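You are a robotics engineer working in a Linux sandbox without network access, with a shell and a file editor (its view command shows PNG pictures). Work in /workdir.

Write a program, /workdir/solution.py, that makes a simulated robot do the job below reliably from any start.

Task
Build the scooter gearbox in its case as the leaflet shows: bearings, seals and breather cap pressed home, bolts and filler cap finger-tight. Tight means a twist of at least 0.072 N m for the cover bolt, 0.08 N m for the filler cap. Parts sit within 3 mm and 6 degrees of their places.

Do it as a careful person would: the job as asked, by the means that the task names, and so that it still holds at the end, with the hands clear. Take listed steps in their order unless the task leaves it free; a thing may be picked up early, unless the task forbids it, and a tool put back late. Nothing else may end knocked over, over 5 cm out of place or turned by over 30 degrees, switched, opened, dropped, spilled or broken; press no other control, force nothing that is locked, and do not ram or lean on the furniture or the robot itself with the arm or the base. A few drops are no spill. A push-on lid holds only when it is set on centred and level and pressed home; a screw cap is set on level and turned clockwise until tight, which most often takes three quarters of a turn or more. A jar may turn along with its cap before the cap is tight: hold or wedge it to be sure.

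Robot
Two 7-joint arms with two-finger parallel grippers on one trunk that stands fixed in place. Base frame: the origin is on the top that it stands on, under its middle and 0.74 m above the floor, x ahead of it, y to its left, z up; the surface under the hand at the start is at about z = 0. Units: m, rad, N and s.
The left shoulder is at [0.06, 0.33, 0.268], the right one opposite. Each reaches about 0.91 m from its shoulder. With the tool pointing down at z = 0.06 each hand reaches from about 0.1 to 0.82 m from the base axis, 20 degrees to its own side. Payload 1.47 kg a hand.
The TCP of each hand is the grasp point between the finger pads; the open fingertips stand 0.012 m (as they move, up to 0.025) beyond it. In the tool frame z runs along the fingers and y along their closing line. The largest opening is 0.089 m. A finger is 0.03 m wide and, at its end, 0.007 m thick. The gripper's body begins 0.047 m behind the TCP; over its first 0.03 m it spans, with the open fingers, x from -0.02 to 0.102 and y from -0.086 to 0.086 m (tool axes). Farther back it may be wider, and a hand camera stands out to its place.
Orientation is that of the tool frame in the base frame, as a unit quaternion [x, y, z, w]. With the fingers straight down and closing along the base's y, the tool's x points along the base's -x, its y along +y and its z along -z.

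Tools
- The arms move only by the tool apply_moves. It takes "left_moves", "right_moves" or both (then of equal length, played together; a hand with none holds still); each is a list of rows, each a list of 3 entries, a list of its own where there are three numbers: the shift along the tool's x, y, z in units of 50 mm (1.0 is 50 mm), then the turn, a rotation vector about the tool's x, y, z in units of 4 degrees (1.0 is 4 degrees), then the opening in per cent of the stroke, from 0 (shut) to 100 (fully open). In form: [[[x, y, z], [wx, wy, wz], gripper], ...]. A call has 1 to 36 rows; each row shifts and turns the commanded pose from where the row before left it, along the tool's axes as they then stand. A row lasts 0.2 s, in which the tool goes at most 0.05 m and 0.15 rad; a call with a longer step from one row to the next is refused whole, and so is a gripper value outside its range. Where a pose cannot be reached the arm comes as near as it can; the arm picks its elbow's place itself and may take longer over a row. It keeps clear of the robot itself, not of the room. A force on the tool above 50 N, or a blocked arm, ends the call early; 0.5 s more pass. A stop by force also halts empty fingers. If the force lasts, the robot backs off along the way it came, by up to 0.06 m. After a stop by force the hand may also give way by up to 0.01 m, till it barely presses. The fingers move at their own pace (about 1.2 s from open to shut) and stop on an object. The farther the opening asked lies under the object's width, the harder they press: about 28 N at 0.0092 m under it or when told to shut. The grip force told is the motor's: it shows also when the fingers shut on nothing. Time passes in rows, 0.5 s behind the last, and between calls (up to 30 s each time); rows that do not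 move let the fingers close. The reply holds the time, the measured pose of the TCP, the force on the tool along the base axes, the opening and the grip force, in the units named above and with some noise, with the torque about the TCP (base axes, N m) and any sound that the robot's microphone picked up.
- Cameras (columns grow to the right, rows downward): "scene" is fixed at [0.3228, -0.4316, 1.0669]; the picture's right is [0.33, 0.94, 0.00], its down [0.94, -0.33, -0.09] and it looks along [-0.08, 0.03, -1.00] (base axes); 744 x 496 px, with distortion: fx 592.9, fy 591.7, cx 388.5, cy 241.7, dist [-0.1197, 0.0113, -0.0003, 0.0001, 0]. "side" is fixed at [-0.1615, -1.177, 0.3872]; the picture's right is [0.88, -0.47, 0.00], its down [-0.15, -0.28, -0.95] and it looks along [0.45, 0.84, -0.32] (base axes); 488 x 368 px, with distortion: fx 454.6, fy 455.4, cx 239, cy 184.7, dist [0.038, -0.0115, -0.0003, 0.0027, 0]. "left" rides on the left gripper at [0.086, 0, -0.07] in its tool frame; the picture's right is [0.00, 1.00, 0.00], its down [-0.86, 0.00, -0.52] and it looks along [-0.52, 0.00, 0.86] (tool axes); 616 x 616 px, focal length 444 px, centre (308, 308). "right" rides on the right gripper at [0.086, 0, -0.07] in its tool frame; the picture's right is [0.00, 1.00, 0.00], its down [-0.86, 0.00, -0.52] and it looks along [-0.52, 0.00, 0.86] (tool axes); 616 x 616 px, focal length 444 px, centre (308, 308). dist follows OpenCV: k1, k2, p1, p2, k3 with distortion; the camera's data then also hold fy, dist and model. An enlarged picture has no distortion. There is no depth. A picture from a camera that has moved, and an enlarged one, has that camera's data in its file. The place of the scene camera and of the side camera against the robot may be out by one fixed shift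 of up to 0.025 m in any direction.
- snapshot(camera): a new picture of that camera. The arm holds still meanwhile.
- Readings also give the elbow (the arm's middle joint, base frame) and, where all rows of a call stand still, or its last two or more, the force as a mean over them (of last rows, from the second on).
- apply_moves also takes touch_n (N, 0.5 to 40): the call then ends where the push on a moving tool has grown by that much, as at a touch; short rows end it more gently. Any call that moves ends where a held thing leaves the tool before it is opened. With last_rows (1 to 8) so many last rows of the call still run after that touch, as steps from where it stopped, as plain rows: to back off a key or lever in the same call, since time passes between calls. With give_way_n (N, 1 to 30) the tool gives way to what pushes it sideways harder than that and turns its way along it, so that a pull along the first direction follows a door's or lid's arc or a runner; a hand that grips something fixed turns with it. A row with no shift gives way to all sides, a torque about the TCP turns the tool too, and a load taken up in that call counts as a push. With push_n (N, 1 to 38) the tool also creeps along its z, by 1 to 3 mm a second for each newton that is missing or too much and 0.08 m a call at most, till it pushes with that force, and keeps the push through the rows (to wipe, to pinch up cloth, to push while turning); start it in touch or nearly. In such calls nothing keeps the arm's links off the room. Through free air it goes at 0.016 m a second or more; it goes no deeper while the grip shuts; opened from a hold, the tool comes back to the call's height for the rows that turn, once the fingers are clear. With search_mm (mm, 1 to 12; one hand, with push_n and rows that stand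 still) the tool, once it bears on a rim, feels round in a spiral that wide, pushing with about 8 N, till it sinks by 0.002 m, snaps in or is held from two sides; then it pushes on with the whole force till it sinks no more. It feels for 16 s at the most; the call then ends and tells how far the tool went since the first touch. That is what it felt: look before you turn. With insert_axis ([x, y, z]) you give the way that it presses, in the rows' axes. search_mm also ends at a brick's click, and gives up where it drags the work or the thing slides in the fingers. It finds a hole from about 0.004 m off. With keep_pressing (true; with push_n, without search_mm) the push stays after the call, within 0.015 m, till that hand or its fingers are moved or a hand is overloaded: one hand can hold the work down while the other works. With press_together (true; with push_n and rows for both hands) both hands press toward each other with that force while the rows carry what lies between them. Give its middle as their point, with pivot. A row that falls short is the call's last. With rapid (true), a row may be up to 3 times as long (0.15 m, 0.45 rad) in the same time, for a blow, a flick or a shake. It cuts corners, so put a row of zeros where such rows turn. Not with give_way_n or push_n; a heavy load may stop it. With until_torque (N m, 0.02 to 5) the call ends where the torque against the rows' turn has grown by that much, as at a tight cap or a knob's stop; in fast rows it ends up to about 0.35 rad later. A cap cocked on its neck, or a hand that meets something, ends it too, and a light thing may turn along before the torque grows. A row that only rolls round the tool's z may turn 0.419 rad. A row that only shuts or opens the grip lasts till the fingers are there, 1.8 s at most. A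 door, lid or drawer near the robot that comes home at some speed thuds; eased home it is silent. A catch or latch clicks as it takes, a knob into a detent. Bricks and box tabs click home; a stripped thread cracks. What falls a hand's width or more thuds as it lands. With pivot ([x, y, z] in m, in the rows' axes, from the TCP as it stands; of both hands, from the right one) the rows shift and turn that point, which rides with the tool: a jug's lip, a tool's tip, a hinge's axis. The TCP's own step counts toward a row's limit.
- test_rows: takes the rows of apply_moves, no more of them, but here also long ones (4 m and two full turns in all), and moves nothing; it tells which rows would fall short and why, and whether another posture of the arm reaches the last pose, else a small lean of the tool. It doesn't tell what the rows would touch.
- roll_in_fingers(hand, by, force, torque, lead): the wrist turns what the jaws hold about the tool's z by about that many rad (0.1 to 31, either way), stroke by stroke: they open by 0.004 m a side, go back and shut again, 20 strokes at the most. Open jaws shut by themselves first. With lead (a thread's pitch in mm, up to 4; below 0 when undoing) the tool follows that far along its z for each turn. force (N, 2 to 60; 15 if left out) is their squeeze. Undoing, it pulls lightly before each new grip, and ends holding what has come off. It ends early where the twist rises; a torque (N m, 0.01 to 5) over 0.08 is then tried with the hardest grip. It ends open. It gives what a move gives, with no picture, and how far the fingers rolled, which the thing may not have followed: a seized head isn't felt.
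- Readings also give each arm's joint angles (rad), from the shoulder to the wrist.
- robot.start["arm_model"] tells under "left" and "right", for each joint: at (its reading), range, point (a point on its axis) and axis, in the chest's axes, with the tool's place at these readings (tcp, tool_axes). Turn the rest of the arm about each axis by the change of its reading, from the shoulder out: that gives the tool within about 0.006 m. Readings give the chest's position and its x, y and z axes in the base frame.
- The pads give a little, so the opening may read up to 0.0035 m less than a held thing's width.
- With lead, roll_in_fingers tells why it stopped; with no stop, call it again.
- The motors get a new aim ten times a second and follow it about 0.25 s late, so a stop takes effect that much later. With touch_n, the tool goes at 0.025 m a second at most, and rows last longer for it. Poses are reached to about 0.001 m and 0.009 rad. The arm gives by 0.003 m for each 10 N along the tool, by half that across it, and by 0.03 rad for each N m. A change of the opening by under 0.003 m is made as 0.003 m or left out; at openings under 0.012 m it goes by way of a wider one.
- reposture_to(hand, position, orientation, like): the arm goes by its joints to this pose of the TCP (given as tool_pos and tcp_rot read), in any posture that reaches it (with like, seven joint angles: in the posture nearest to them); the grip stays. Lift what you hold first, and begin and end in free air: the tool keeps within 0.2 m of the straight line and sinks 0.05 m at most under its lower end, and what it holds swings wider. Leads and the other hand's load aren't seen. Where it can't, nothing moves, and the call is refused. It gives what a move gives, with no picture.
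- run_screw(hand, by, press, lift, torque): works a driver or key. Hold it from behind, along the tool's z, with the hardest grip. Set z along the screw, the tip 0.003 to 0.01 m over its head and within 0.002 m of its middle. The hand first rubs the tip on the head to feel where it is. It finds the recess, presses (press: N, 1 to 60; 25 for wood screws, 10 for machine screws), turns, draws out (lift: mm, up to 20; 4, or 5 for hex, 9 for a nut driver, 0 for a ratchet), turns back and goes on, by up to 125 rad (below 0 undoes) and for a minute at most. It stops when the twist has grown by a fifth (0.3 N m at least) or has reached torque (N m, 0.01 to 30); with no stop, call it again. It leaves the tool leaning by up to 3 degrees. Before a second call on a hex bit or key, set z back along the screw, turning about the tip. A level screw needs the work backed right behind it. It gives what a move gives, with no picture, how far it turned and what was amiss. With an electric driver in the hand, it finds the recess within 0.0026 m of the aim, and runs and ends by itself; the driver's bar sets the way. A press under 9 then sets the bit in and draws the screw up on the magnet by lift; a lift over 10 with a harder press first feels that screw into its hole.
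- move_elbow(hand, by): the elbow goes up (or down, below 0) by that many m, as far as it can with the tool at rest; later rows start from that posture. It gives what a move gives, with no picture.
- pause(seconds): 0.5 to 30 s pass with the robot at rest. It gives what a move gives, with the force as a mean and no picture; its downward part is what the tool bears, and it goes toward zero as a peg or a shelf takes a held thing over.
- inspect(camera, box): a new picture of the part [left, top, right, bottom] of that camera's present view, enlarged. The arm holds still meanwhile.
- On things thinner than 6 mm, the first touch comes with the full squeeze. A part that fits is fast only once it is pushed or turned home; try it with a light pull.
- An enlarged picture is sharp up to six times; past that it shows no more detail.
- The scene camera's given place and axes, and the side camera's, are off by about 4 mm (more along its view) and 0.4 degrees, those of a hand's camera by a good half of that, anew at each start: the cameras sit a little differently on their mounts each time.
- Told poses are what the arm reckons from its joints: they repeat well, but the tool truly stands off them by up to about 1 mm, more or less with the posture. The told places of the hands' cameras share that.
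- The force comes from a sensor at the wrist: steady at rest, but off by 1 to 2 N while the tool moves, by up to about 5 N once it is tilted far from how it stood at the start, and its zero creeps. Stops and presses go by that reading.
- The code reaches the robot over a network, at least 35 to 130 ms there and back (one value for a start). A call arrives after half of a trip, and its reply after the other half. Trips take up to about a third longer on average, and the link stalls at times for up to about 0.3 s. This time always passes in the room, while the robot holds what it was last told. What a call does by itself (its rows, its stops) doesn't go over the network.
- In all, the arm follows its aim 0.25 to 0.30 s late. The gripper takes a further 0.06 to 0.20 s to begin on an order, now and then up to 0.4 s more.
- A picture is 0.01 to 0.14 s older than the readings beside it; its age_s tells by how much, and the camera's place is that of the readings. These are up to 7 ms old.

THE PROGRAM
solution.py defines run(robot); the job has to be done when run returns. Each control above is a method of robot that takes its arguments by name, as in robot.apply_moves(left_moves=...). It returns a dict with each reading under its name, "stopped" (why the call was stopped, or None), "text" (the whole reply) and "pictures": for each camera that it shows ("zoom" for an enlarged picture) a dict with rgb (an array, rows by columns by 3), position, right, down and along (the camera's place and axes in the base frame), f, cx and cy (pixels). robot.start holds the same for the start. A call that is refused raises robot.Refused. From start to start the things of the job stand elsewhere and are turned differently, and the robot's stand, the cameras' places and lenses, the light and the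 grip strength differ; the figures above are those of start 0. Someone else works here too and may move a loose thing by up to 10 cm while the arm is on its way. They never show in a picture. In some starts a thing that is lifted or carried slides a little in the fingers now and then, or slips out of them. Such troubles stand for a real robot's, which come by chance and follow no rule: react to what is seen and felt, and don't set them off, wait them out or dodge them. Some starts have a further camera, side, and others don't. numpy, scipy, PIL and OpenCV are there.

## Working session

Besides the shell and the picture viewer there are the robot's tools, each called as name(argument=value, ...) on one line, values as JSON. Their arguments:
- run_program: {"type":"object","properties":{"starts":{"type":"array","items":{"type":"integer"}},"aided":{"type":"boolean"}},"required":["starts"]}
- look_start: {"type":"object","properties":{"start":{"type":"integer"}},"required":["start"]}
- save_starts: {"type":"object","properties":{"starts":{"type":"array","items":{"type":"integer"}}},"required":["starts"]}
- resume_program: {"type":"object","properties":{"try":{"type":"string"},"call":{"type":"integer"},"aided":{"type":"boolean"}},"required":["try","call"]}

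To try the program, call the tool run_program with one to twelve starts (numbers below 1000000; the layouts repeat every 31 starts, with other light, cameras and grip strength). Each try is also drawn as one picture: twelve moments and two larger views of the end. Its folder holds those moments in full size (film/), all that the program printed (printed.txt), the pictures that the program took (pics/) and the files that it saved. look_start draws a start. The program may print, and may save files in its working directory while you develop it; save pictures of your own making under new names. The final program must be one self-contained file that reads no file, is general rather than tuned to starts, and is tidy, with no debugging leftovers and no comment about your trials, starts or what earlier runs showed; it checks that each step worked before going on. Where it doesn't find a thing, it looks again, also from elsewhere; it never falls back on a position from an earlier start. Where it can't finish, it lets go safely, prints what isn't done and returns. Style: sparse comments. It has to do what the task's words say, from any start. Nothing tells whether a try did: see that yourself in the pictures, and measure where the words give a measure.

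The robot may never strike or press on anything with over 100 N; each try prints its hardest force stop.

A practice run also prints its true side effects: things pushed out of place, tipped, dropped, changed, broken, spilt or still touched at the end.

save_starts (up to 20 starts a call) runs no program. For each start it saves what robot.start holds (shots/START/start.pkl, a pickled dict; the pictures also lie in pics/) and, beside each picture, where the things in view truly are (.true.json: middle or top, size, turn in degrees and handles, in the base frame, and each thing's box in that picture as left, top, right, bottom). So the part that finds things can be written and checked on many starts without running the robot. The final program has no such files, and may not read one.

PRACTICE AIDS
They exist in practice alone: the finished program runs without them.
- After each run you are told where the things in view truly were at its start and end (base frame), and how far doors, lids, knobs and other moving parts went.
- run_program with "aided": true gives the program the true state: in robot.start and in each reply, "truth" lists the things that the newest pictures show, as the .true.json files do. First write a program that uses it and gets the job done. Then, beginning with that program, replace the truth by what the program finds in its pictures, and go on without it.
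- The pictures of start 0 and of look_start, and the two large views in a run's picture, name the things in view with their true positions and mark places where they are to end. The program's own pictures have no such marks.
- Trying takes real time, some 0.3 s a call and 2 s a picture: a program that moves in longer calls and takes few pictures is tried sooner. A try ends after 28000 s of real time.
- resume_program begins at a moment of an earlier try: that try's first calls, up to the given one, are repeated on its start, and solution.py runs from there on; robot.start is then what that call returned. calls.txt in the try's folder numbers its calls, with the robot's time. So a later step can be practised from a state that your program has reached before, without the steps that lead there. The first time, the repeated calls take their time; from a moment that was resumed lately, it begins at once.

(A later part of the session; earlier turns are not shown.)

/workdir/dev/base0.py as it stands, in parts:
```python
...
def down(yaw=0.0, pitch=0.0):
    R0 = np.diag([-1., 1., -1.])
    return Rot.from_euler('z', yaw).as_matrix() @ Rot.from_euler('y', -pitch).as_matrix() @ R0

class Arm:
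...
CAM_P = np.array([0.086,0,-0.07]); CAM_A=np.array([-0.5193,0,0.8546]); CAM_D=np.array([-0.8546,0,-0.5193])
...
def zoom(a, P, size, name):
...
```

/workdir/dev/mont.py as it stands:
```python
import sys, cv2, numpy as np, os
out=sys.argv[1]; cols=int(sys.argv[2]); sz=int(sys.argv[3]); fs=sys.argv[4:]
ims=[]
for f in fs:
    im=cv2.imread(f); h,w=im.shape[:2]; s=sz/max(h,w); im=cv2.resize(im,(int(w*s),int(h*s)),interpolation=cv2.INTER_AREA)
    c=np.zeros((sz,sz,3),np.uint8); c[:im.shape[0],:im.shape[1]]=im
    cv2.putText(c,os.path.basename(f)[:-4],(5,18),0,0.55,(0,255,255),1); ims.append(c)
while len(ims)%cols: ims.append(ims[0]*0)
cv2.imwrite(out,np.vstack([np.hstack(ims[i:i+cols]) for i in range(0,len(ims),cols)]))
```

View /workdir/pics/m0.jpg

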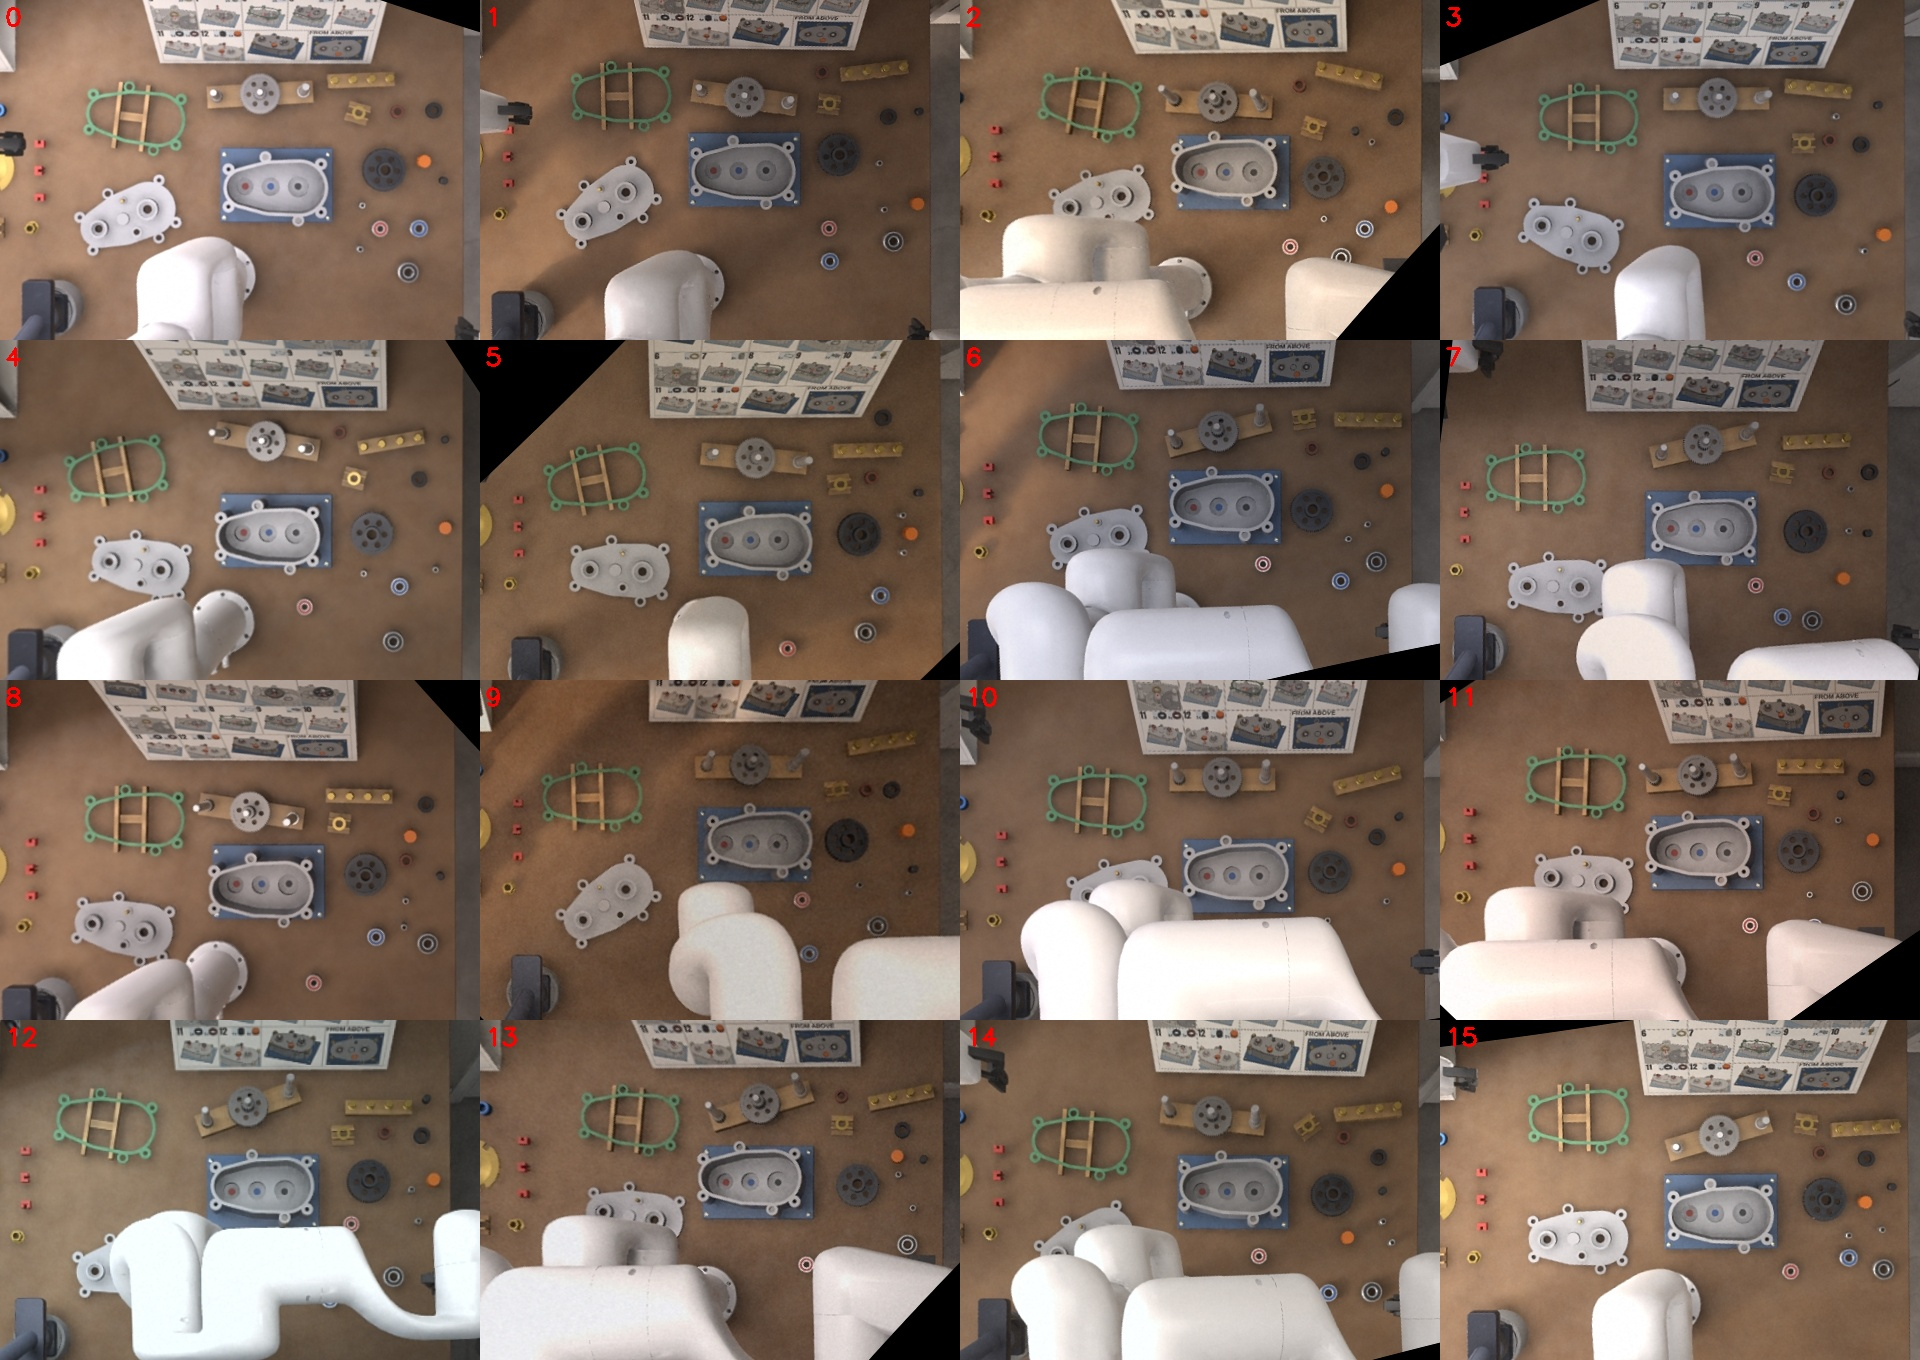

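View /workdir/pics/m1.jpg

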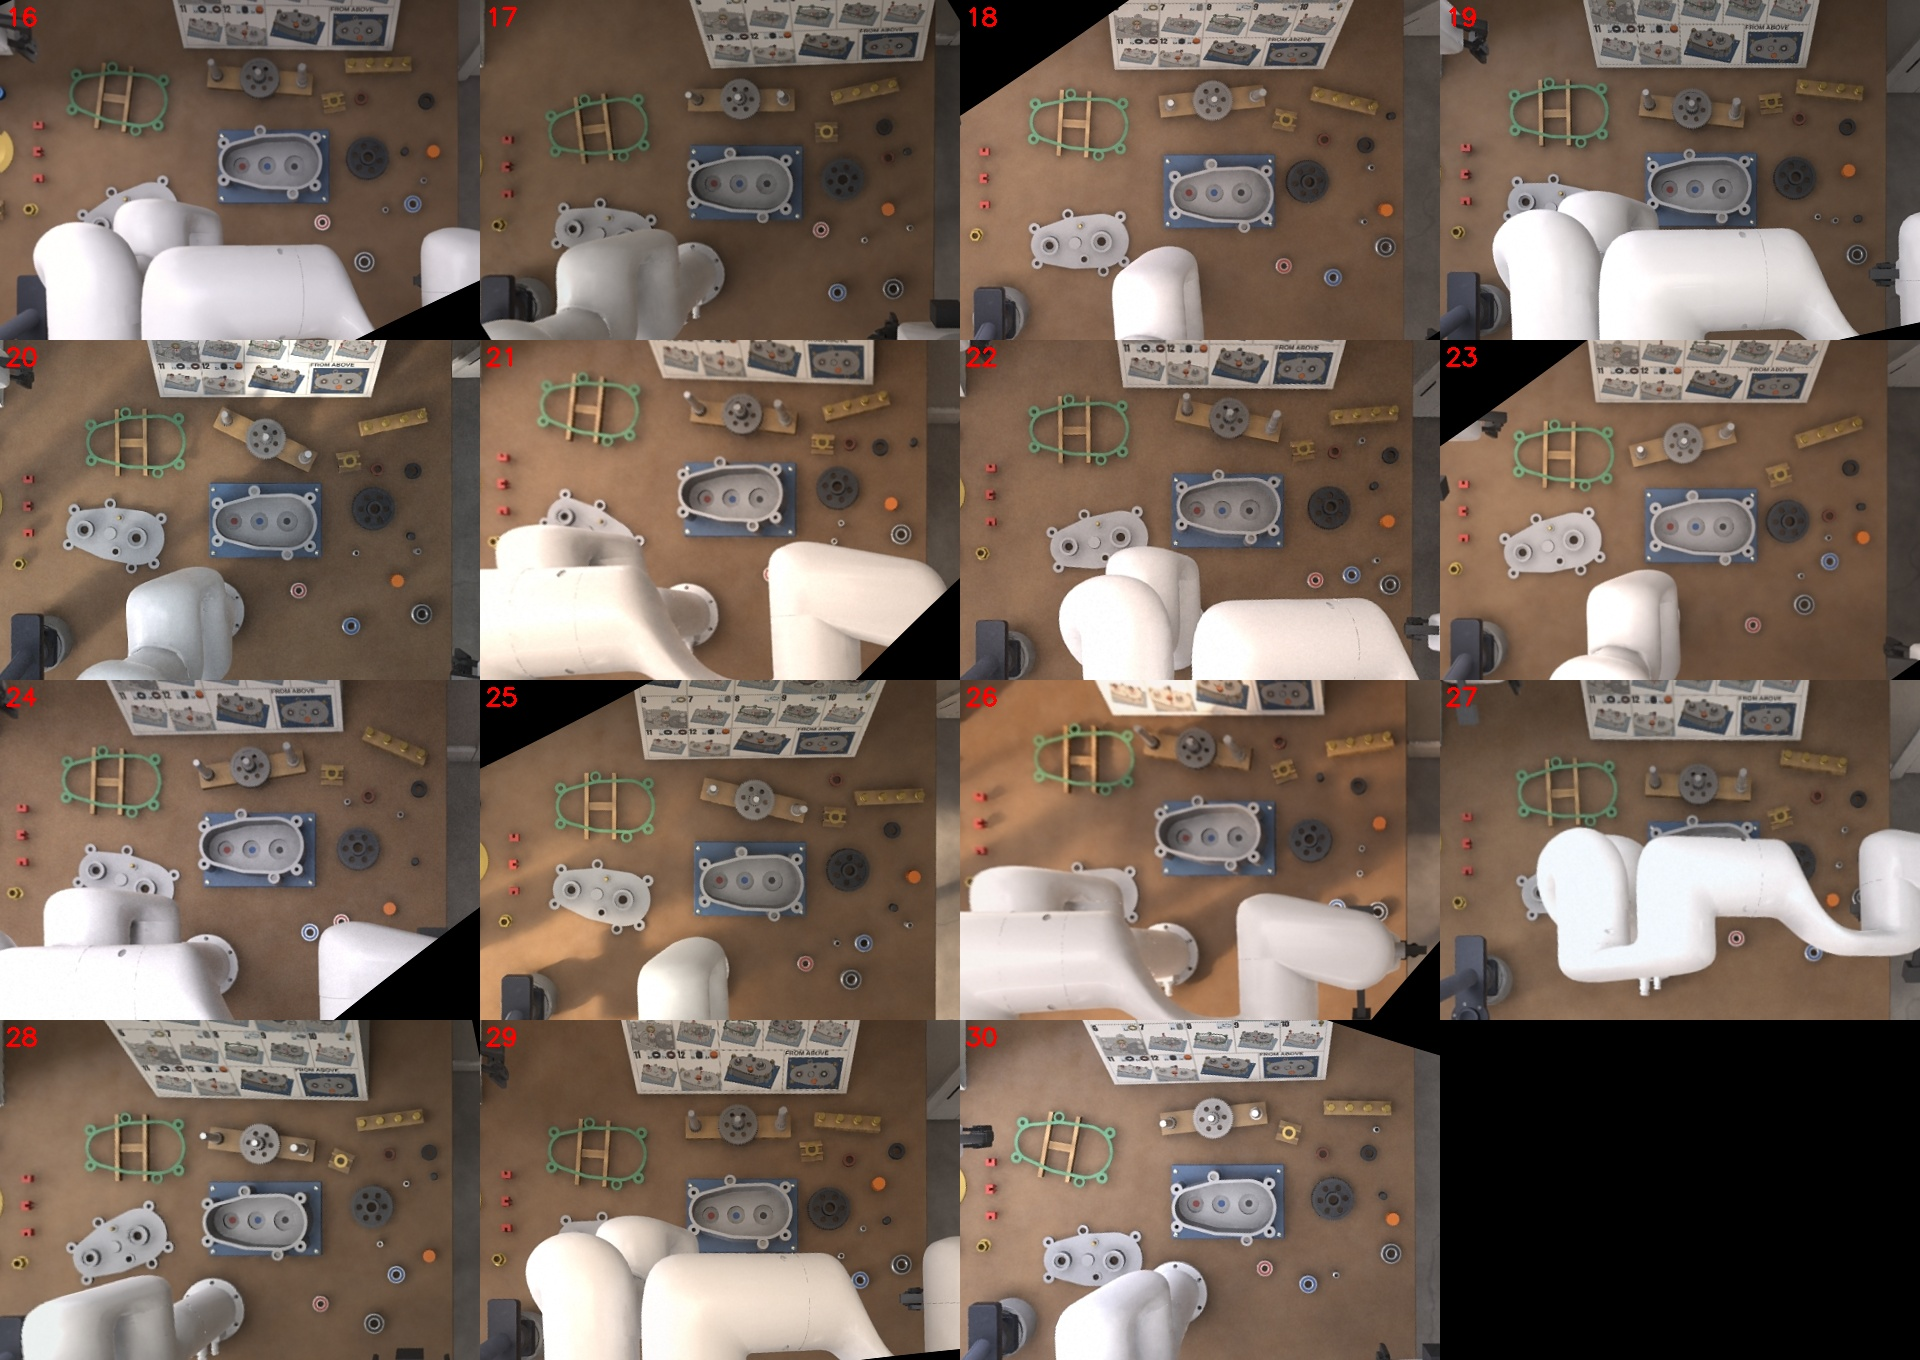

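```bash
cd /workdir; cat >> dev/base0.py <<'EOF'

BASE=np.array([0.06,-0.33])
def planar(p, R):
    """seven joint angles with the arm in one vertical plane (rough)"""
    W = p - R[:,2]*0.247
    az = np.arctan2(W[1]-BASE[1], W[0]-BASE[0])
    psi = np.arctan2(-R[0,1], R[1,1])
    r = np.hypot(*(W[:2]-BASE))-0.076; h=W[2]-0.268
    a=np.hypot(0.293,0.0525); b=np.hypot(0.0775,0.3425); d=np.clip(np.hypot(r,h),0.06,a+b-1e-3)
    el=np.arctan2(h,r)+np.arccos(np.clip((a*a+d*d-b*b)/(2*a*d),-1,1))
    q2=np.pi/2-el-np.arctan2(0.0525,0.293)
    inner=np.arccos(np.clip((a*a+b*b-d*d)/(2*a*b),-1,1))
    q4=np.pi-(inner-np.arctan2(0.0525,0.293)-np.arctan2(0.0775,0.3425))
    q6=np.pi-q4-q2
    q7=(az+np.pi-psi+np.pi)%(2*np.pi)-np.pi
    return [az,q2,0,q4,0,q6,q7]
def jump(a,p,R):
    p=np.array(p,float); q=planar(p,R)
    t=a.last['t']
    a.last=a.r.reposture_to(hand=a.h, position=list(p), orientation=list(Rot.from_matrix(R).as_quat()), like=q)
    print('jump',round(a.last['t']-t,1),np.round(a.p-p,4),np.round(Rot.from_matrix(R.T@a.R).as_rotvec(),3),np.round(q,2),a.last['right_joint angles'],a.last['stopped'])
def aim2(a, P, dist, yaw=0, pitch=0, off=-0.2):
    R = down(yaw, pitch)
    ray = R@(CAM_A+off*CAM_D); ray/=np.linalg.norm(ray)
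    p = np.array(P)-ray*dist-R@CAM_P
    jump(a,p,R)
    return p
EOF
cat dev/base0.py > solution.py; cat >> solution.py <<'EOF'

def run(robot):
    a = Arm(robot)
    D=np.radians
    k=0
    for yaw,pitch,dist in [(20,0,.33),(70,0,.33),(110,0,.3),(145,0,.33),(180,0,.3),(180,-25,.3),(180,20,.3),(225,0,.33),(270,0,.3),(270,-25,.3),(270,20,.3),(90,20,.3),(90,-25,.3)]:
        try:
            aim2(a,[0.25,-0.43,0.05],dist,D(yaw),D(pitch))
        except robot.Refused as e:
            print(yaw,pitch,e); continue
        zoom(a,[0.25,-0.43,0.05],0.25,f'case{k:02d}'); k+=1
    k=0
    for yaw,pitch,dist in [(180,0,.3),(230,0,.3),(230,-25,.3),(270,0,.3),(270,20,.3),(330,0,.3),(120,0,.3),(180,20,.3)]:
        try:
            aim2(a,[0.176,-0.138,0.01],dist,D(yaw),D(pitch))
        except robot.Refused as e:
            print(yaw,pitch,e); continue
        zoom(a,[0.176,-0.138,0.01],0.23,f'cover{k:02d}'); k+=1
EOF
```

```text
(no output)
```

run_program(starts=[0])

```text
start 0: the program ran to its end; ended at 36 s after 38 calls; force stops 0; side effects: none; picture: runs/006_start0/film.png
truly, at the start (base frame, m): input shaft middle [0.417, -0.317, 0.047], turned -87.0 degrees; countershaft middle [0.422, -0.402, 0.032], turned -87.0 degrees; output shaft middle [0.427, -0.487, 0.052], turned -87.0 degrees; final gear middle [0.273, -0.648, 0.011], turned -94.0 degrees; thrust washer middle [0.386, -0.597, 0.015], turned -106.0 degrees; hollow dowel middle [0.116, -0.6, 0.009], turned -68.0 degrees; hollow dowel middle [0.203, -0.604, 0.009], turned -57.0 degrees; case gasket middle [0.375, -0.154, 0.013], turned -97.0 degrees; gearbox cover middle [0.176, -0.138, 0.009], turned -68.0 degrees; small ball bearing middle [0.156, -0.641, 0.005],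 turned -98.0 degrees; medium ball bearing middle [0.157, -0.718, 0.006], turned -82.0 degrees; large ball bearing middle [0.07, -0.696, 0.006], turned -77.0 degrees; cover bolt middle [0.448, -0.548, 0.018], turned -88.0 degrees; cover bolt middle [0.45, -0.584, 0.018], turned -88.0 degrees; cover bolt middle [0.451, -0.62, 0.018], turned -88.0 degrees; cover bolt middle [0.452, -0.656, 0.018], turned -88.0 degrees
truly, at the end (base frame, m): input shaft middle [0.417, -0.317, 0.047], turned -87.0 degrees; countershaft middle [0.422, -0.402, 0.032], turned -87.0 degrees; output shaft middle [0.427, -0.487, 0.052], turned -87.0 degrees; final gear middle [0.273, -0.648, 0.011], turned -94.0 degrees; thrust washer middle [0.386, -0.597, 0.015], turned -106.0 degrees; hollow dowel middle [0.116, -0.6, 0.009], turned -68.0 degrees; hollow dowel middle [0.203, -0.604, 0.009], turned -57.0 degrees; case gasket middle [0.375, -0.154, 0.013], turned -97.0 degrees; gearbox cover middle [0.176, -0.138, 0.009], turned -68.0 degrees; small ball bearing middle [0.156, -0.641, 0.005], turned -98.0 degrees; medium ball bearing middle [0.157, -0.718, 0.006], turned -82.0 degrees; large ball bearing middle [0.07, -0.696, 0.006], turned -77.0 degrees; cover bolt middle [0.448, -0.548, 0.018], turned -88.0 degrees; cover bolt middle [0.45, -0.584, 0.018], turned -88.0 degrees; cover bolt middle [0.451, -0.62, 0.018], turned -88.0 degrees; cover bolt middle [0.452, -0.656, 0.018], turned -88.0 degrees
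   -0.006] [-0.53 -0.91  0.    2.65  0.    1.41  0.69] [-0.531, -0.909, 0.002, 2.648, 0.0, 1.405, 0.688] None
jump 1.6 [ 0.0001  0.0003 -0.0001] [-0.002  0.001  0.   ] [-0.5  -0.84  0.    2.54  0.    1.45  0.11] [-0.487, -0.843, -0.005, 2.538, -0.005, 1.449, 0.12] None
jump 1.6 [ 0.     -0.0002 -0.0001] [-0.    -0.002 -0.004] [-0.45 -0.9   0.    2.64  0.    1.4  -0.45] [-0.468, -0.899, 0.012, 2.644, 0.009, 1.4, -0.466] None
180 -25 it found no way there; nothing moved
jump 1.7 [0.0003 0.0003 0.0001] [ 0.004 -0.005 -0.001] [-0.27 -0.31  0.    2.36  0.    1.1  -0.27] [-0.541, -0.321, 0.241, 2.285, -0.031, 1.508, -0.318] None
jump 1.9 [ 0.0001 -0.0003 -0.0003] [ 0.003  0.003 -0.   ] [-0.37 -0.91  0.    2.57  0.    1.49 -1.16] [-0.344, -0.913, -0.021, 2.569, -0.012, 1.485, -1.14] None
jump 1.9 [ 0.      0.     -0.0005] [-0.001  0.004  0.003] [-0.41 -1.    0.    2.68  0.    1.46 -1.98] [-0.41, -0.998, -0.003, 2.684, 0.0, 1.454, -1.981] None
jump 1.7 [ 0.0005 -0.0008 -0.0001] [ 0.     0.003 -0.001] [-0.97 -0.45  0.    2.48  0.    1.11 -2.54] [-0.614, -0.473, -0.305, 2.403, 0.14, 1.531, -2.466] None
jump 2.2 [-0.     -0.0001 -0.0002] [ 0.    -0.004  0.003] [ 0.36 -1.03  0.    2.79  0.    1.38 -1.21] [0.175, -1.035, 0.133, 2.768, -0.229, 1.492, -1.3] None
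jump 3.2 [-0.0002 -0.0005 -0.    ] [-0.     0.001  0.007] [-0.96 -0.47  0.    2.49  0.    1.13  0.61] [-0.665, -0.492, -0.25, 2.429, 0.105, 1.463, 0.681] None
jump 2.2 [ 0.0003 -0.0001 -0.0003] [0.001 0.004 0.003] [ 0.39 -1.02  0.    2.79  0.    1.37  1.96] [0.117, -1.035, 0.197, 2.766, -0.26, 1.499, 1.817] None
jump 1.9 [ 0.      0.0002 -0.0004] [ 0.     0.006 -0.002] [ 0.97 -0.88  0.    2.75  0.    1.27  0.97] [0.935, -0.887, 0.03, 2.752, 0.019, 1.272, 0.948] None
jump 1.9 [ 0.0004  0.0002 -0.0001] [ 0.002  0.001 -0.001] [ 1.02 -0.85  0.    2.73  0.    1.26  0.14] [0.991, -0.846, 0.019, 2.733, 0.016, 1.255, 0.124] None
230 -25 it found no way there; nothing moved
jump 1.8 [ 0.0003 -0.0002 -0.0003] [ 0.001  0.001 -0.   ] [ 1.06 -0.86  0.    2.74  0.    1.26 -0.51] [1.049, -0.859, 0.01, 2.74, 0.009, 1.26, -0.518] None
270 20 it found no way there; nothing moved
jump 2.1 [-0.0003 -0.0004  0.    ] [-0.001  0.002 -0.002] [ 1.1  -0.92  0.    2.77  0.    1.3  -1.52] [1.101, -0.929, -0.002, 2.77, 0.0, 1.297, -1.518] None
jump 4.9 [-0.     -0.0002 -0.0004] [ 0.001  0.002 -0.002] [ 0.96 -0.96  0.    2.78  0.    1.32  2.01] [0.899, -0.962, 0.049, 2.784, 0.04, 1.319, 1.962] None
180 20 it found no way there; nothing moved
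```

```bash
cd /workdir/runs/006_start0; cat printed.txt | cut -c1-250; python3 ../../dev/mont.py ../../pics/a.jpg 5 380 case*.png cover*.png
```

```text
jump 1.8 [ 0.0001  0.0002 -0.    ] [0.006 0.001 0.001] [-0.58 -1.02  0.    2.61  0.    1.55  2.21] [-0.613, -1.023, 0.021, 2.611, 0.012, 1.55, 2.192] None
jump 2.0 [ 0.0003 -0.0004 -0.    ] [-0.003  0.    -0.005] [-0.61 -0.93  0.    2.57  0.    1.5   1.31] [-0.611, -0.925, 0.003, 2.573, 0.003, 1.496, 1.307] None
jump 1.6 [0.0007 0.0002 0.    ] [-0.003 -0.    -0.006] [-0.53 -0.91  0.    2.65  0.    1.41  0.69] [-0.531, -0.909, 0.002, 2.648, 0.0, 1.405, 0.688] None
jump 1.6 [ 0.0001  0.0003 -0.0001] [-0.002  0.001  0.   ] [-0.5  -0.84  0.    2.54  0.    1.45  0.11] [-0.487, -0.843, -0.005, 2.538, -0.005, 1.449, 0.12] None
jump 1.6 [ 0.     -0.0002 -0.0001] [-0.    -0.002 -0.004] [-0.45 -0.9   0.    2.64  0.    1.4  -0.45] [-0.468, -0.899, 0.012, 2.644, 0.009, 1.4, -0.466] None
180 -25 it found no way there; nothing moved
jump 1.7 [0.0003 0.0003 0.0001] [ 0.004 -0.005 -0.001] [-0.27 -0.31  0.    2.36  0.    1.1  -0.27] [-0.541, -0.321, 0.241, 2.285, -0.031, 1.508, -0.318] None
jump 1.9 [ 0.0001 -0.0003 -0.0003] [ 0.003  0.003 -0.   ] [-0.37 -0.91  0.    2.57  0.    1.49 -1.16] [-0.344, -0.913, -0.021, 2.569, -0.012, 1.485, -1.14] None
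jump 1.9 [ 0.      0.     -0.0005] [-0.001  0.004  0.003] [-0.41 -1.    0.    2.68  0.    1.46 -1.98] [-0.41, -0.998, -0.003, 2.684, 0.0, 1.454, -1.981] None
jump 1.7 [ 0.0005 -0.0008 -0.0001] [ 0.     0.003 -0.001] [-0.97 -0.45  0.    2.48  0.    1.11 -2.54] [-0.614, -0.473, -0.305, 2.403, 0.14, 1.531, -2.466] None
jump 2.2 [-0.     -0.0001 -0.0002] [ 0.    -0.004  0.003] [ 0.36 -1.03  0.    2.79  0.    1.38 -1.21] [0.175, -1.035, 0.133, 2.768, -0.229, 1.492, -1.3] None
jump 3.2 [-0.0002 -0.0005 -0.    ] [-0.     0.001  0.007] [-0.96 -0.47  0.    2.49  0.    1.13  0.61] [-0.665, -0.492, -0.25, 2.429, 0.105, 1.463, 0.681] None
jump 2.2 [ 0.0003 -0.0001 -0.0003] [0.001 0.004 0.003] [ 0.39 -1.02  0.    2.79  0.    1.37  1.96] [0.117, -1.035, 0.197, 2.766, -0.26, 1.499, 1.817] None
jump 1.9 [ 0.      0.0002 -0.0004] [ 0.     0.006 -0.002] [ 0.97 -0.88  0.    2.75  0.    1.27  0.97] [0.935, -0.887, 0.03, 2.752, 0.019, 1.272, 0.948] None
jump 1.9 [ 0.0004  0.0002 -0.0001] [ 0.002  0.001 -0.001] [ 1.02 -0.85  0.    2.73  0.    1.26  0.14] [0.991, -0.846, 0.019, 2.733, 0.016, 1.255, 0.124] None
230 -25 it found no way there; nothing moved
jump 1.8 [ 0.0003 -0.0002 -0.0003] [ 0.001  0.001 -0.   ] [ 1.06 -0.86  0.    2.74  0.    1.26 -0.51] [1.049, -0.859, 0.01, 2.74, 0.009, 1.26, -0.518] None
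270 20 it found no way there; nothing moved
jump 2.1 [-0.0003 -0.0004  0.    ] [-0.001  0.002 -0.002] [ 1.1  -0.92  0.    2.77  0.    1.3  -1.52] [1.101, -0.929, -0.002, 2.77, 0.0, 1.297, -1.518] None
jump 4.9 [-0.     -0.0002 -0.0004] [ 0.001  0.002 -0.002] [ 0.96 -0.96  0.    2.78  0.    1.32  2.01] [0.899, -0.962, 0.049, 2.784, 0.04, 1.319, 1.962] None
180 20 it found no way there; nothing moved
```

View /workdir/pics/a.jpg

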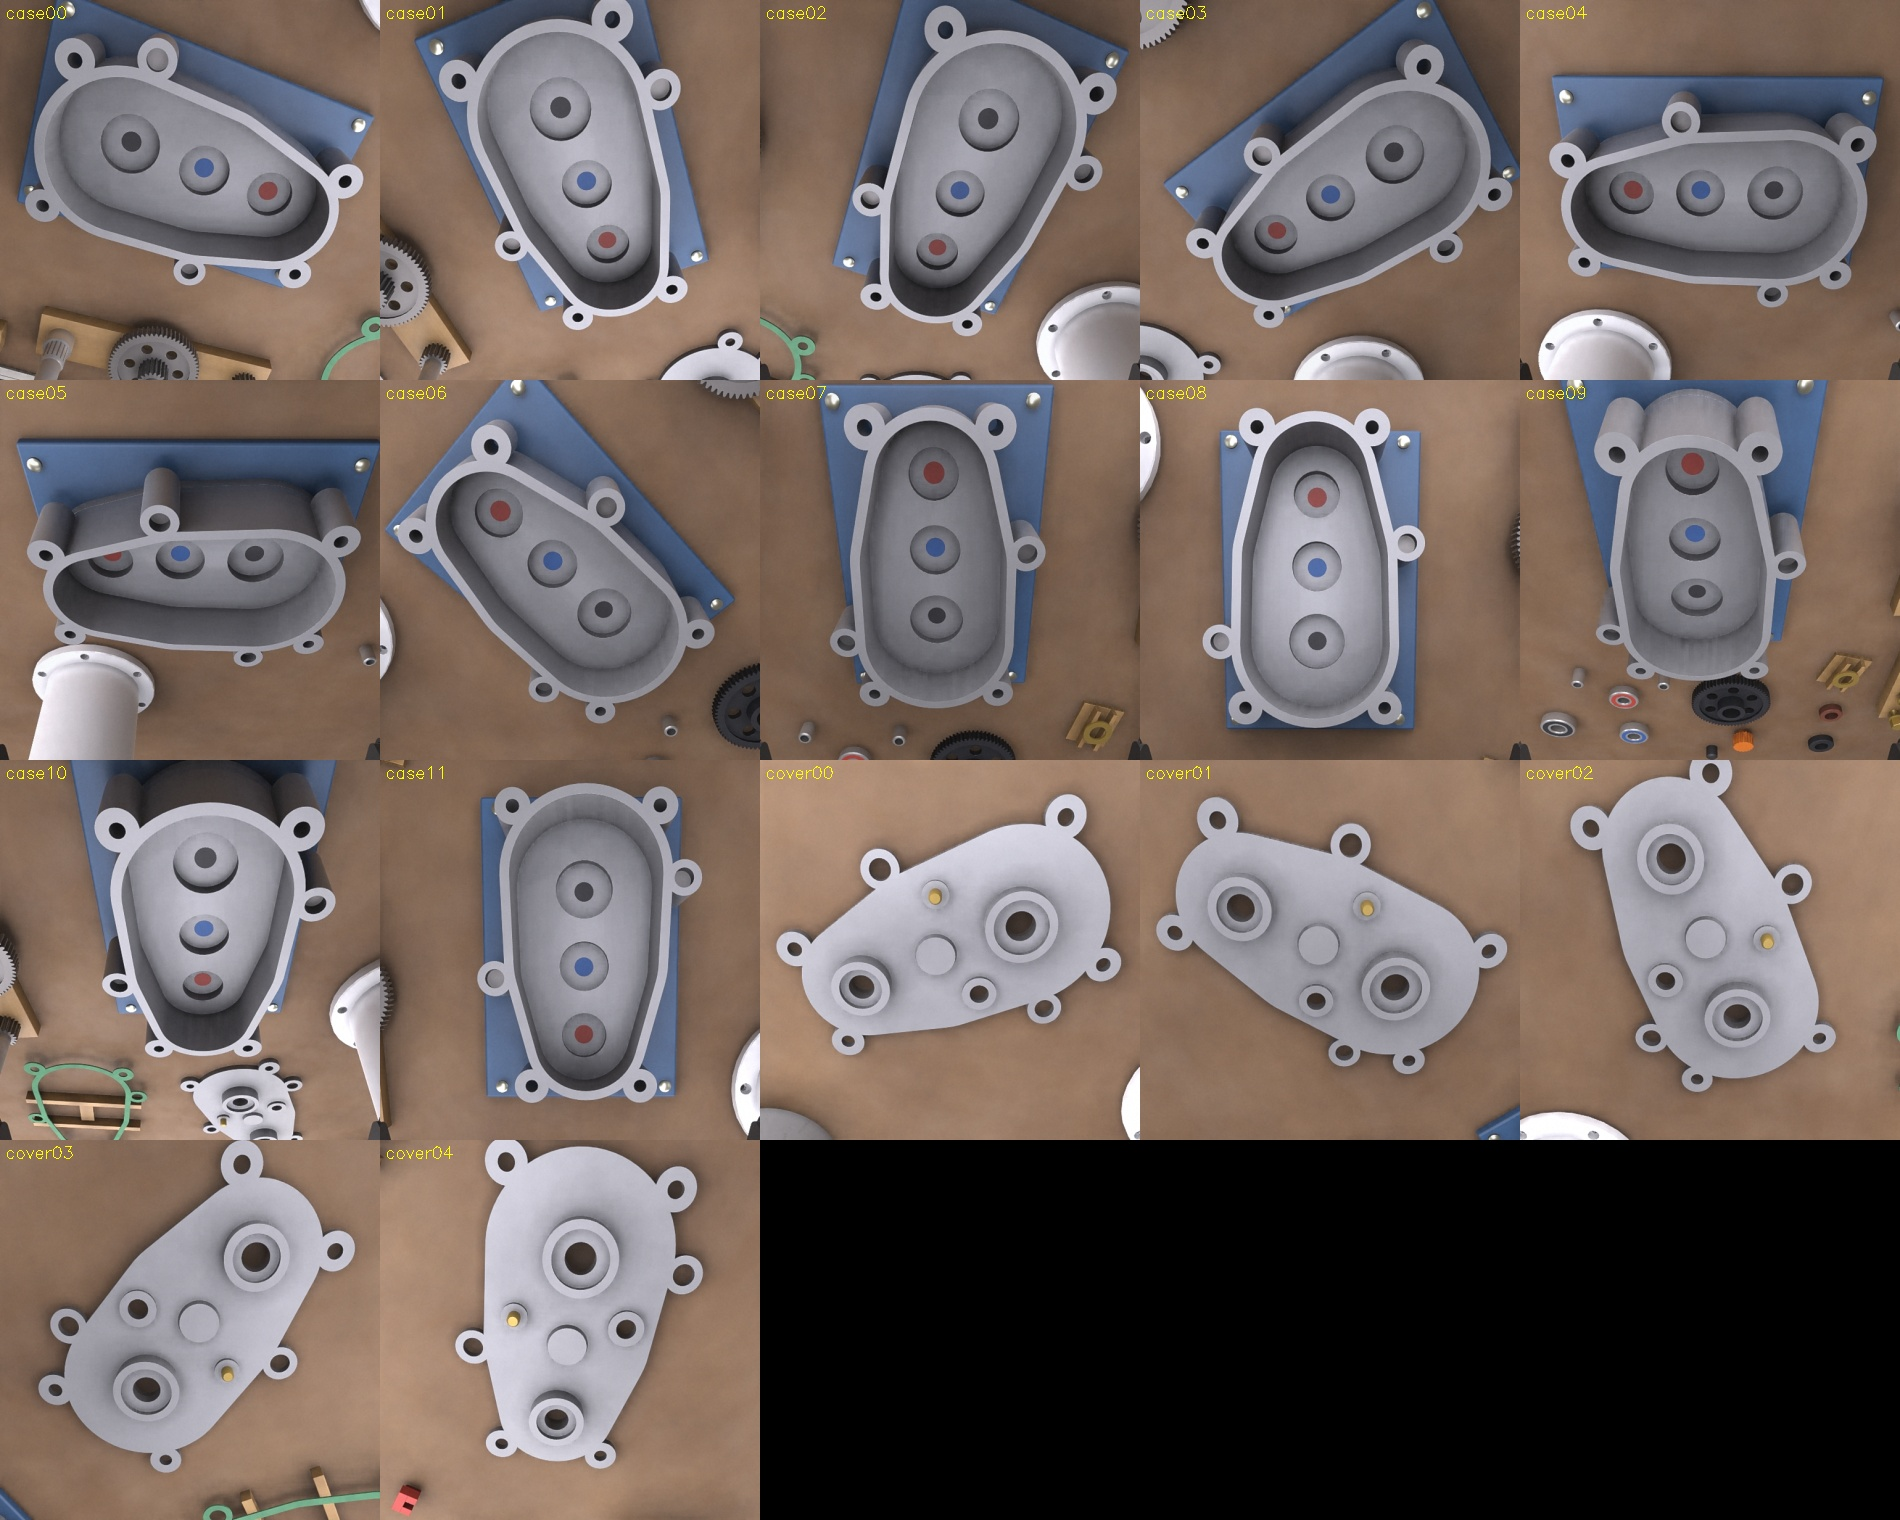

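```bash
cd /workdir; cat > dev/geo.py <<'EOF'
import numpy as np, cv2, pickle, glob
from scipy.spatial.transform import Rotation as Rot
from scipy.optimize import least_squares
from scipy import ndimage as ndi
def load(f):
    d=pickle.load(open(f[:-4]+'.pkl','rb')); c=d['cam']
    A=np.stack([c['right'],c['down'],c['along']],1)
    U,_,V=np.linalg.svd(A); A=U@V
    return dict(img=cv2.imread(f)[:,:,::-1].astype('f4'),C=np.array(c['position']),A=A,f=c['f'],c=np.array([c['cx'],c['cy']]),p=d['p'],R=d['R'],name=f)
def pose(v,he):
    return v['C']+v['A']@he[:3], v['A']@Rot.from_rotvec(he[3:6]).as_matrix()
def proj(v,P,he=np.zeros(7)):
    C,A=pose(v,he); d=(P-C)@A
    return v['c']-0.5+v['f']*(1+(he[6] if len(he)>6 else 0))*d[...,:2]/d[...,2:]
def rect(v,x0,y0,z,half,res,he=np.zeros(7)):
    g=np.arange(-half,half,res); X,Y=np.meshgrid(x0-g,y0-g,indexing='ij')
    uv=proj(v,np.stack([X,Y,X*0+z],-1),he).astype('f4')
    return cv2.remap(v['img'],uv[...,0],uv[...,1],cv2.INTER_CUBIC)
def grid(im,x0,y0,half,res,step=0.01):
    im=np.clip(im,0,255).astype('u1')[:,:,::-1].copy(); o=im.copy()
    for x in np.arange(np.ceil((x0-half)/step)*step,x0+half,step):
        r=int(round((x0+half-x)/res)); cv2.line(o,(0,r),(im.shape[1],r),(0,255,255),1); cv2.putText(im,f'{x*1000:.0f}',(0,r),0,0.35,(0,255,255),1);cv2.putText(o,f'{x*1000:.0f}',(0,r),0,0.35,(0,255,255),1)
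    for y in np.arange(np.ceil((y0-half)/step)*step,y0+half,step):
        r=int(round((y0+half-y)/res)); cv2.line(o,(r,0),(r,im.shape[0]),(0,255,255),1); cv2.putText(im,f'{y*1000:.0f}',(r-12,10),0,0.35,(0,255,255),1);cv2.putText(o,f'{y*1000:.0f}',(r-12,10),0,0.35,(0,255,255),1)
    return cv2.addWeighted(im,0.75,o,0.25,0)
TH=np.linspace(0,2*np.pi,48,endpoint=False)
def ring(c,th=TH): return np.stack([c[0]+c[3]*np.cos(th),c[1]+c[3]*np.sin(th),c[2]+0*th],-1)
def edges(v,c,he,win):
    P=ring(c); uv=proj(v,P,he); t=proj(v,ring(c,TH+0.01),he)-uv; n=np.stack([t[:,1],-t[:,0]],-1); n/=np.linalg.norm(n,axis=1)[:,None]
    s=np.arange(-win-1,win+1.01,0.25); q=uv[:,None]+s[None,:,None]*n[:,None]
    pr=np.stack([ndi.map_coordinates(v['img'][...,k],[q[...,1],q[...,0]],order=1,mode='nearest') for k in range(3)],-1)
    g=np.linalg.norm(ndi.gaussian_filter1d(pr,3,axis=1,order=1),axis=2)*4; g[:,:4]=0; g[:,-4:]=0
    i=np.clip(g.argmax(1),1,len(s)-2); k=np.arange(len(i)); a,b,d=g[k,i-1],g[k,i],g[k,i+1]
    off=s[i]+0.25*0.5*(a-d)/np.minimum(a-2*b+d,-1e-6)
    ok=(b>5)&(i>4)&(i<len(s)-5)&(uv>3).all(1)&(uv<612).all(1)
    return ok, uv+off[:,None]*n, n
def bundle(views,circ,he,wins,fit_he=True,per_view=0.0):
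    names=list(circ); X=np.array([circ[k] for k in names],float); he=he.copy(); dv=np.zeros((len(views),7))
    for win in wins:
        obs=[[edges(v,c,he+dv[i],win) for c in X] for i,v in enumerate(views)]
        def res(x):
            h=he+(x[:7] if fit_he else 0); Xn=X+x[7:7+X.size].reshape(X.shape); out=[]
            d=x[7+X.size:].reshape(-1,3)
            P=np.stack([ring(c) for c in Xn])
            for i,v in enumerate(views):
                hv=h+dv[i]
                if per_view: hv=hv+np.r_[d[i],0,0,0,0]; out.append((dv[i,:3]+d[i])/per_view)
                uv=proj(v,P,hv)
                for j,(ok,q,n) in enumerate(obs[i]): out.append(((uv[j]-q)*n).sum(1)[ok]*0.3)
            out.append(x[:7]*np.array([1,1,1,1,1,1,1e5]))
            return np.concatenate(out)
        r=least_squares(res,np.zeros(7+X.size+(3*len(views) if per_view else 0)),loss='cauchy',f_scale=0.3*max(0.5,win/5),x_scale=1e-3,max_nfev=8)
        if fit_he: he+=r.x[:7]
        X+=r.x[7:7+X.size].reshape(X.shape)
        if per_view: dv[:,:3]+=r.x[7+X.size:].reshape(-1,3)
        print(win,'med',np.median(abs(r.fun))/0.3,np.round(he*1000,2))
    return dict(zip(names,X)),he,dv
def overlay(v,circ,he,sc=2):
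    im=cv2.resize(v['img'][:,:,::-1].astype('u1'),None,fx=sc,fy=sc,interpolation=cv2.INTER_CUBIC)
    for c in circ.values():
        for u in proj(v,ring(c),he): cv2.circle(im,(int((u[0]+.5)*sc*16),int((u[1]+.5)*sc*16)),8,(0,0,255),-1,shift=4)
    return im
EOF
python3 -c "
import sys; sys.path.insert(0,'dev')
from geo import *
V=[load(f) for f in sorted(glob.glob('runs/006_start0/case*.png'))]
ims=[grid(np.mean([rect(V[i],0.25,-0.43,z,0.12,0.0003) for i in (0,4,8,11)],0),0.25,-0.43,0.12,0.0003) for z in (0.062,0.014)]
cv2.imwrite('pics/a.jpg',np.hstack(ims)[120:-120+0 or None])
cv2.imwrite('pics/a.jpg',np.hstack(ims))
"
```

```text
(no output)
```

View /workdir/pics/a.jpg

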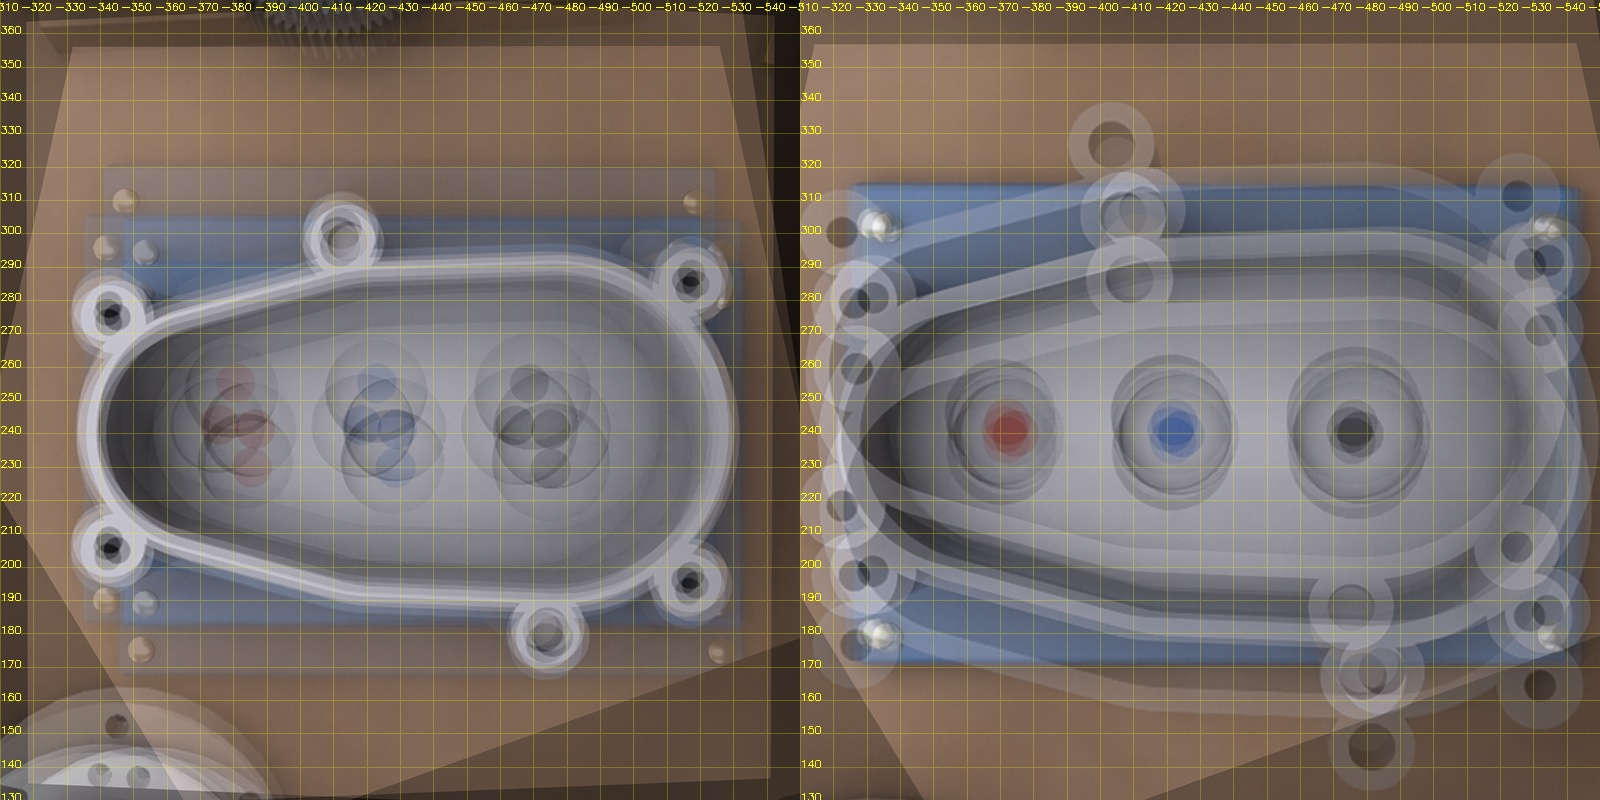

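```bash
cd /workdir; cat > dev/g1.py <<'EOF'
import sys; sys.path.insert(0,'dev')
from geo import *
V=[load(f) for f in sorted(glob.glob('runs/006_start0/case*.png'))]
c=dict(dr=[241,-372,16,5.9],db=[241,-422,16,5.9],dk=[241,-476,16,5.9],b1=[276,-342,56,4.2],b2=[205,-342,56,4.2],b3=[286,-517,56,4.2],b4=[195,-517,56,4.2])
c={k:np.array(v)/1000 for k,v in c.items()}
# blob based start
obs=[]
for i,v in enumerate(V):
    g=v['img']
    for j,(k,x) in enumerate(c.items()):
        u=proj(v,x[:3]); r=np.linalg.norm(proj(v,x[:3]+v['A'][:,0]*x[3])-u)
        ch={'dr':g[...,0]-g[...,2],'db':g[...,2]-g[...,0]}.get(k,-g.mean(2))
        s=ndi.gaussian_filter(ch,r*0.6)-ndi.gaussian_filter(ch,r*1.2)
        Y,X=np.mgrid[:616,:616]; s[np.hypot(X-u[0],Y-u[1])>16]=-1e9
        y,x_=np.unravel_index(s.argmax(),s.shape); obs.append((i,j,x_,y))
X0=np.array([x[:3] for x in c.values()])
def res(x):
    P=X0+x[6:].reshape(-1,3)
    return np.concatenate([proj(V[i],P[j],x[:6])-[u,w] for i,j,u,w in obs])
r=least_squares(res,np.zeros(6+X0.size),loss='cauchy',x_scale=1e-3)
print(np.round(r.x*1000,1),np.median(abs(r.fun)))
he=np.r_[r.x[:6],0]
for k,d in zip(c,r.x[6:].reshape(-1,3)): c[k][:3]+=d
c,he,dv=bundle(V,c,he,[5,3,2])
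for k,x in c.items(): print(k,np.round(x*1000,2))
z=c['b1'][2]
c.update(d1=np.array([.299,-.4125,z,.0065]),d2=np.array([.180,-.474,z,.0065]),pr=np.r_[c['dr'][:2],0.022,0.0163],pb=np.r_[c['db'][:2],0.022,0.0178],pk=np.r_[c['dk'][:2],0.022,0.0203])
c,he,dv=bundle(V,c,he,[8,5,3,2,2],per_view=0.001)
for k,x in c.items(): print(k,np.round(x*1000,2))
print(np.round(dv[:,:3]*1000,2))
pickle.dump((c,he),open('dev/case_fit.pkl','wb'))
cv2.imwrite('pics/a.jpg',np.hstack([overlay(V[i],c,he+dv[i],1.5) for i in (4,10)]))
EOF
python3 dev/g1.py
```

```text
[ 0.6  0.2 -0.6  5.5  0.   3.3 -0.2 -1.  -0.3 -0.5 -0.7 -0.3 -0.9 -0.4
 -1.6 -0.1 -1.8  7.3  0.8 -1.1  6.7 -0.9 -0.1  6.3 -0.1  0.3  6.2] 0.3989414532759952
5 med 0.32637387509134314 [ 0.6   0.06 -2.57  4.    1.08 -0.22 -0.  ]
3 med 0.28978679604784024 [ 0.53 -0.04 -2.16  3.9   1.31  0.17 -0.  ]
2 med 0.2693547281305145 [ 0.45 -0.02 -2.16  3.96  1.74 -0.43 -0.  ]
dr [ 240.45 -372.74   15.63    6.94]
db [ 240.41 -422.68   15.53    6.93]
dk [ 240.38 -476.6    15.41    6.91]
b1 [ 275.59 -343.31   63.64    4.  ]
b2 [ 205.26 -343.24   63.56    4.  ]
b3 [ 285.55 -517.5    63.3     4.05]
b4 [ 195.04 -517.44   63.13    4.04]
8 med 0.1128477625926015 [ 0.72  0.43 -3.64  4.4   0.64  0.19 -0.  ]
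5 med 0.10724888226546749 [ 0.76  0.43 -3.69  4.35  0.69  0.07 -0.  ]
3 med 0.1056192764825812 [ 0.79  0.45 -3.8   4.37  0.68  0.09 -0.  ]
2 med 0.10484778504167086 [ 0.79  0.48 -3.91  4.39  0.68  0.1  -0.  ]
2 med 0.10477195698341236 [ 0.79  0.48 -3.91  4.39  0.67  0.1  -0.  ]
dr [ 240.4  -372.43   15.39    6.98]
db [ 240.31 -422.64   15.32    6.98]
dk [ 240.21 -476.86   15.24    6.95]
b1 [ 275.74 -342.87   63.75    4.04]
b2 [ 205.04 -342.74   63.6     4.03]
b3 [ 285.53 -518.02   63.48    4.07]
b4 [ 194.59 -517.87   63.3     4.06]
d1 [ 298.59 -412.63   63.57    6.06]
d2 [ 178.9  -474.78   63.27    6.06]
pr [ 240.41 -372.37   23.11   16.28]
pb [ 240.31 -422.61   23.06   17.75]
pk [ 240.21 -476.84   22.99   20.25]
[[-0.41 -0.54  0.21]
 [ 0.14  0.03  0.07]
 [ 0.11 -0.02  0.26]
 [ 0.13  0.34 -0.04]
 [-0.1   0.03  0.07]
 [-1.11  1.21 -0.2 ]
 [ 0.11 -0.03 -0.2 ]
 [-0.1  -0.09  0.53]
 [-0.53  0.08 -0.04]
 [ 0.17  0.09 -0.28]
 [-0.05 -0.09  0.22]
 [-0.17 -0.06 -0.12]]
```

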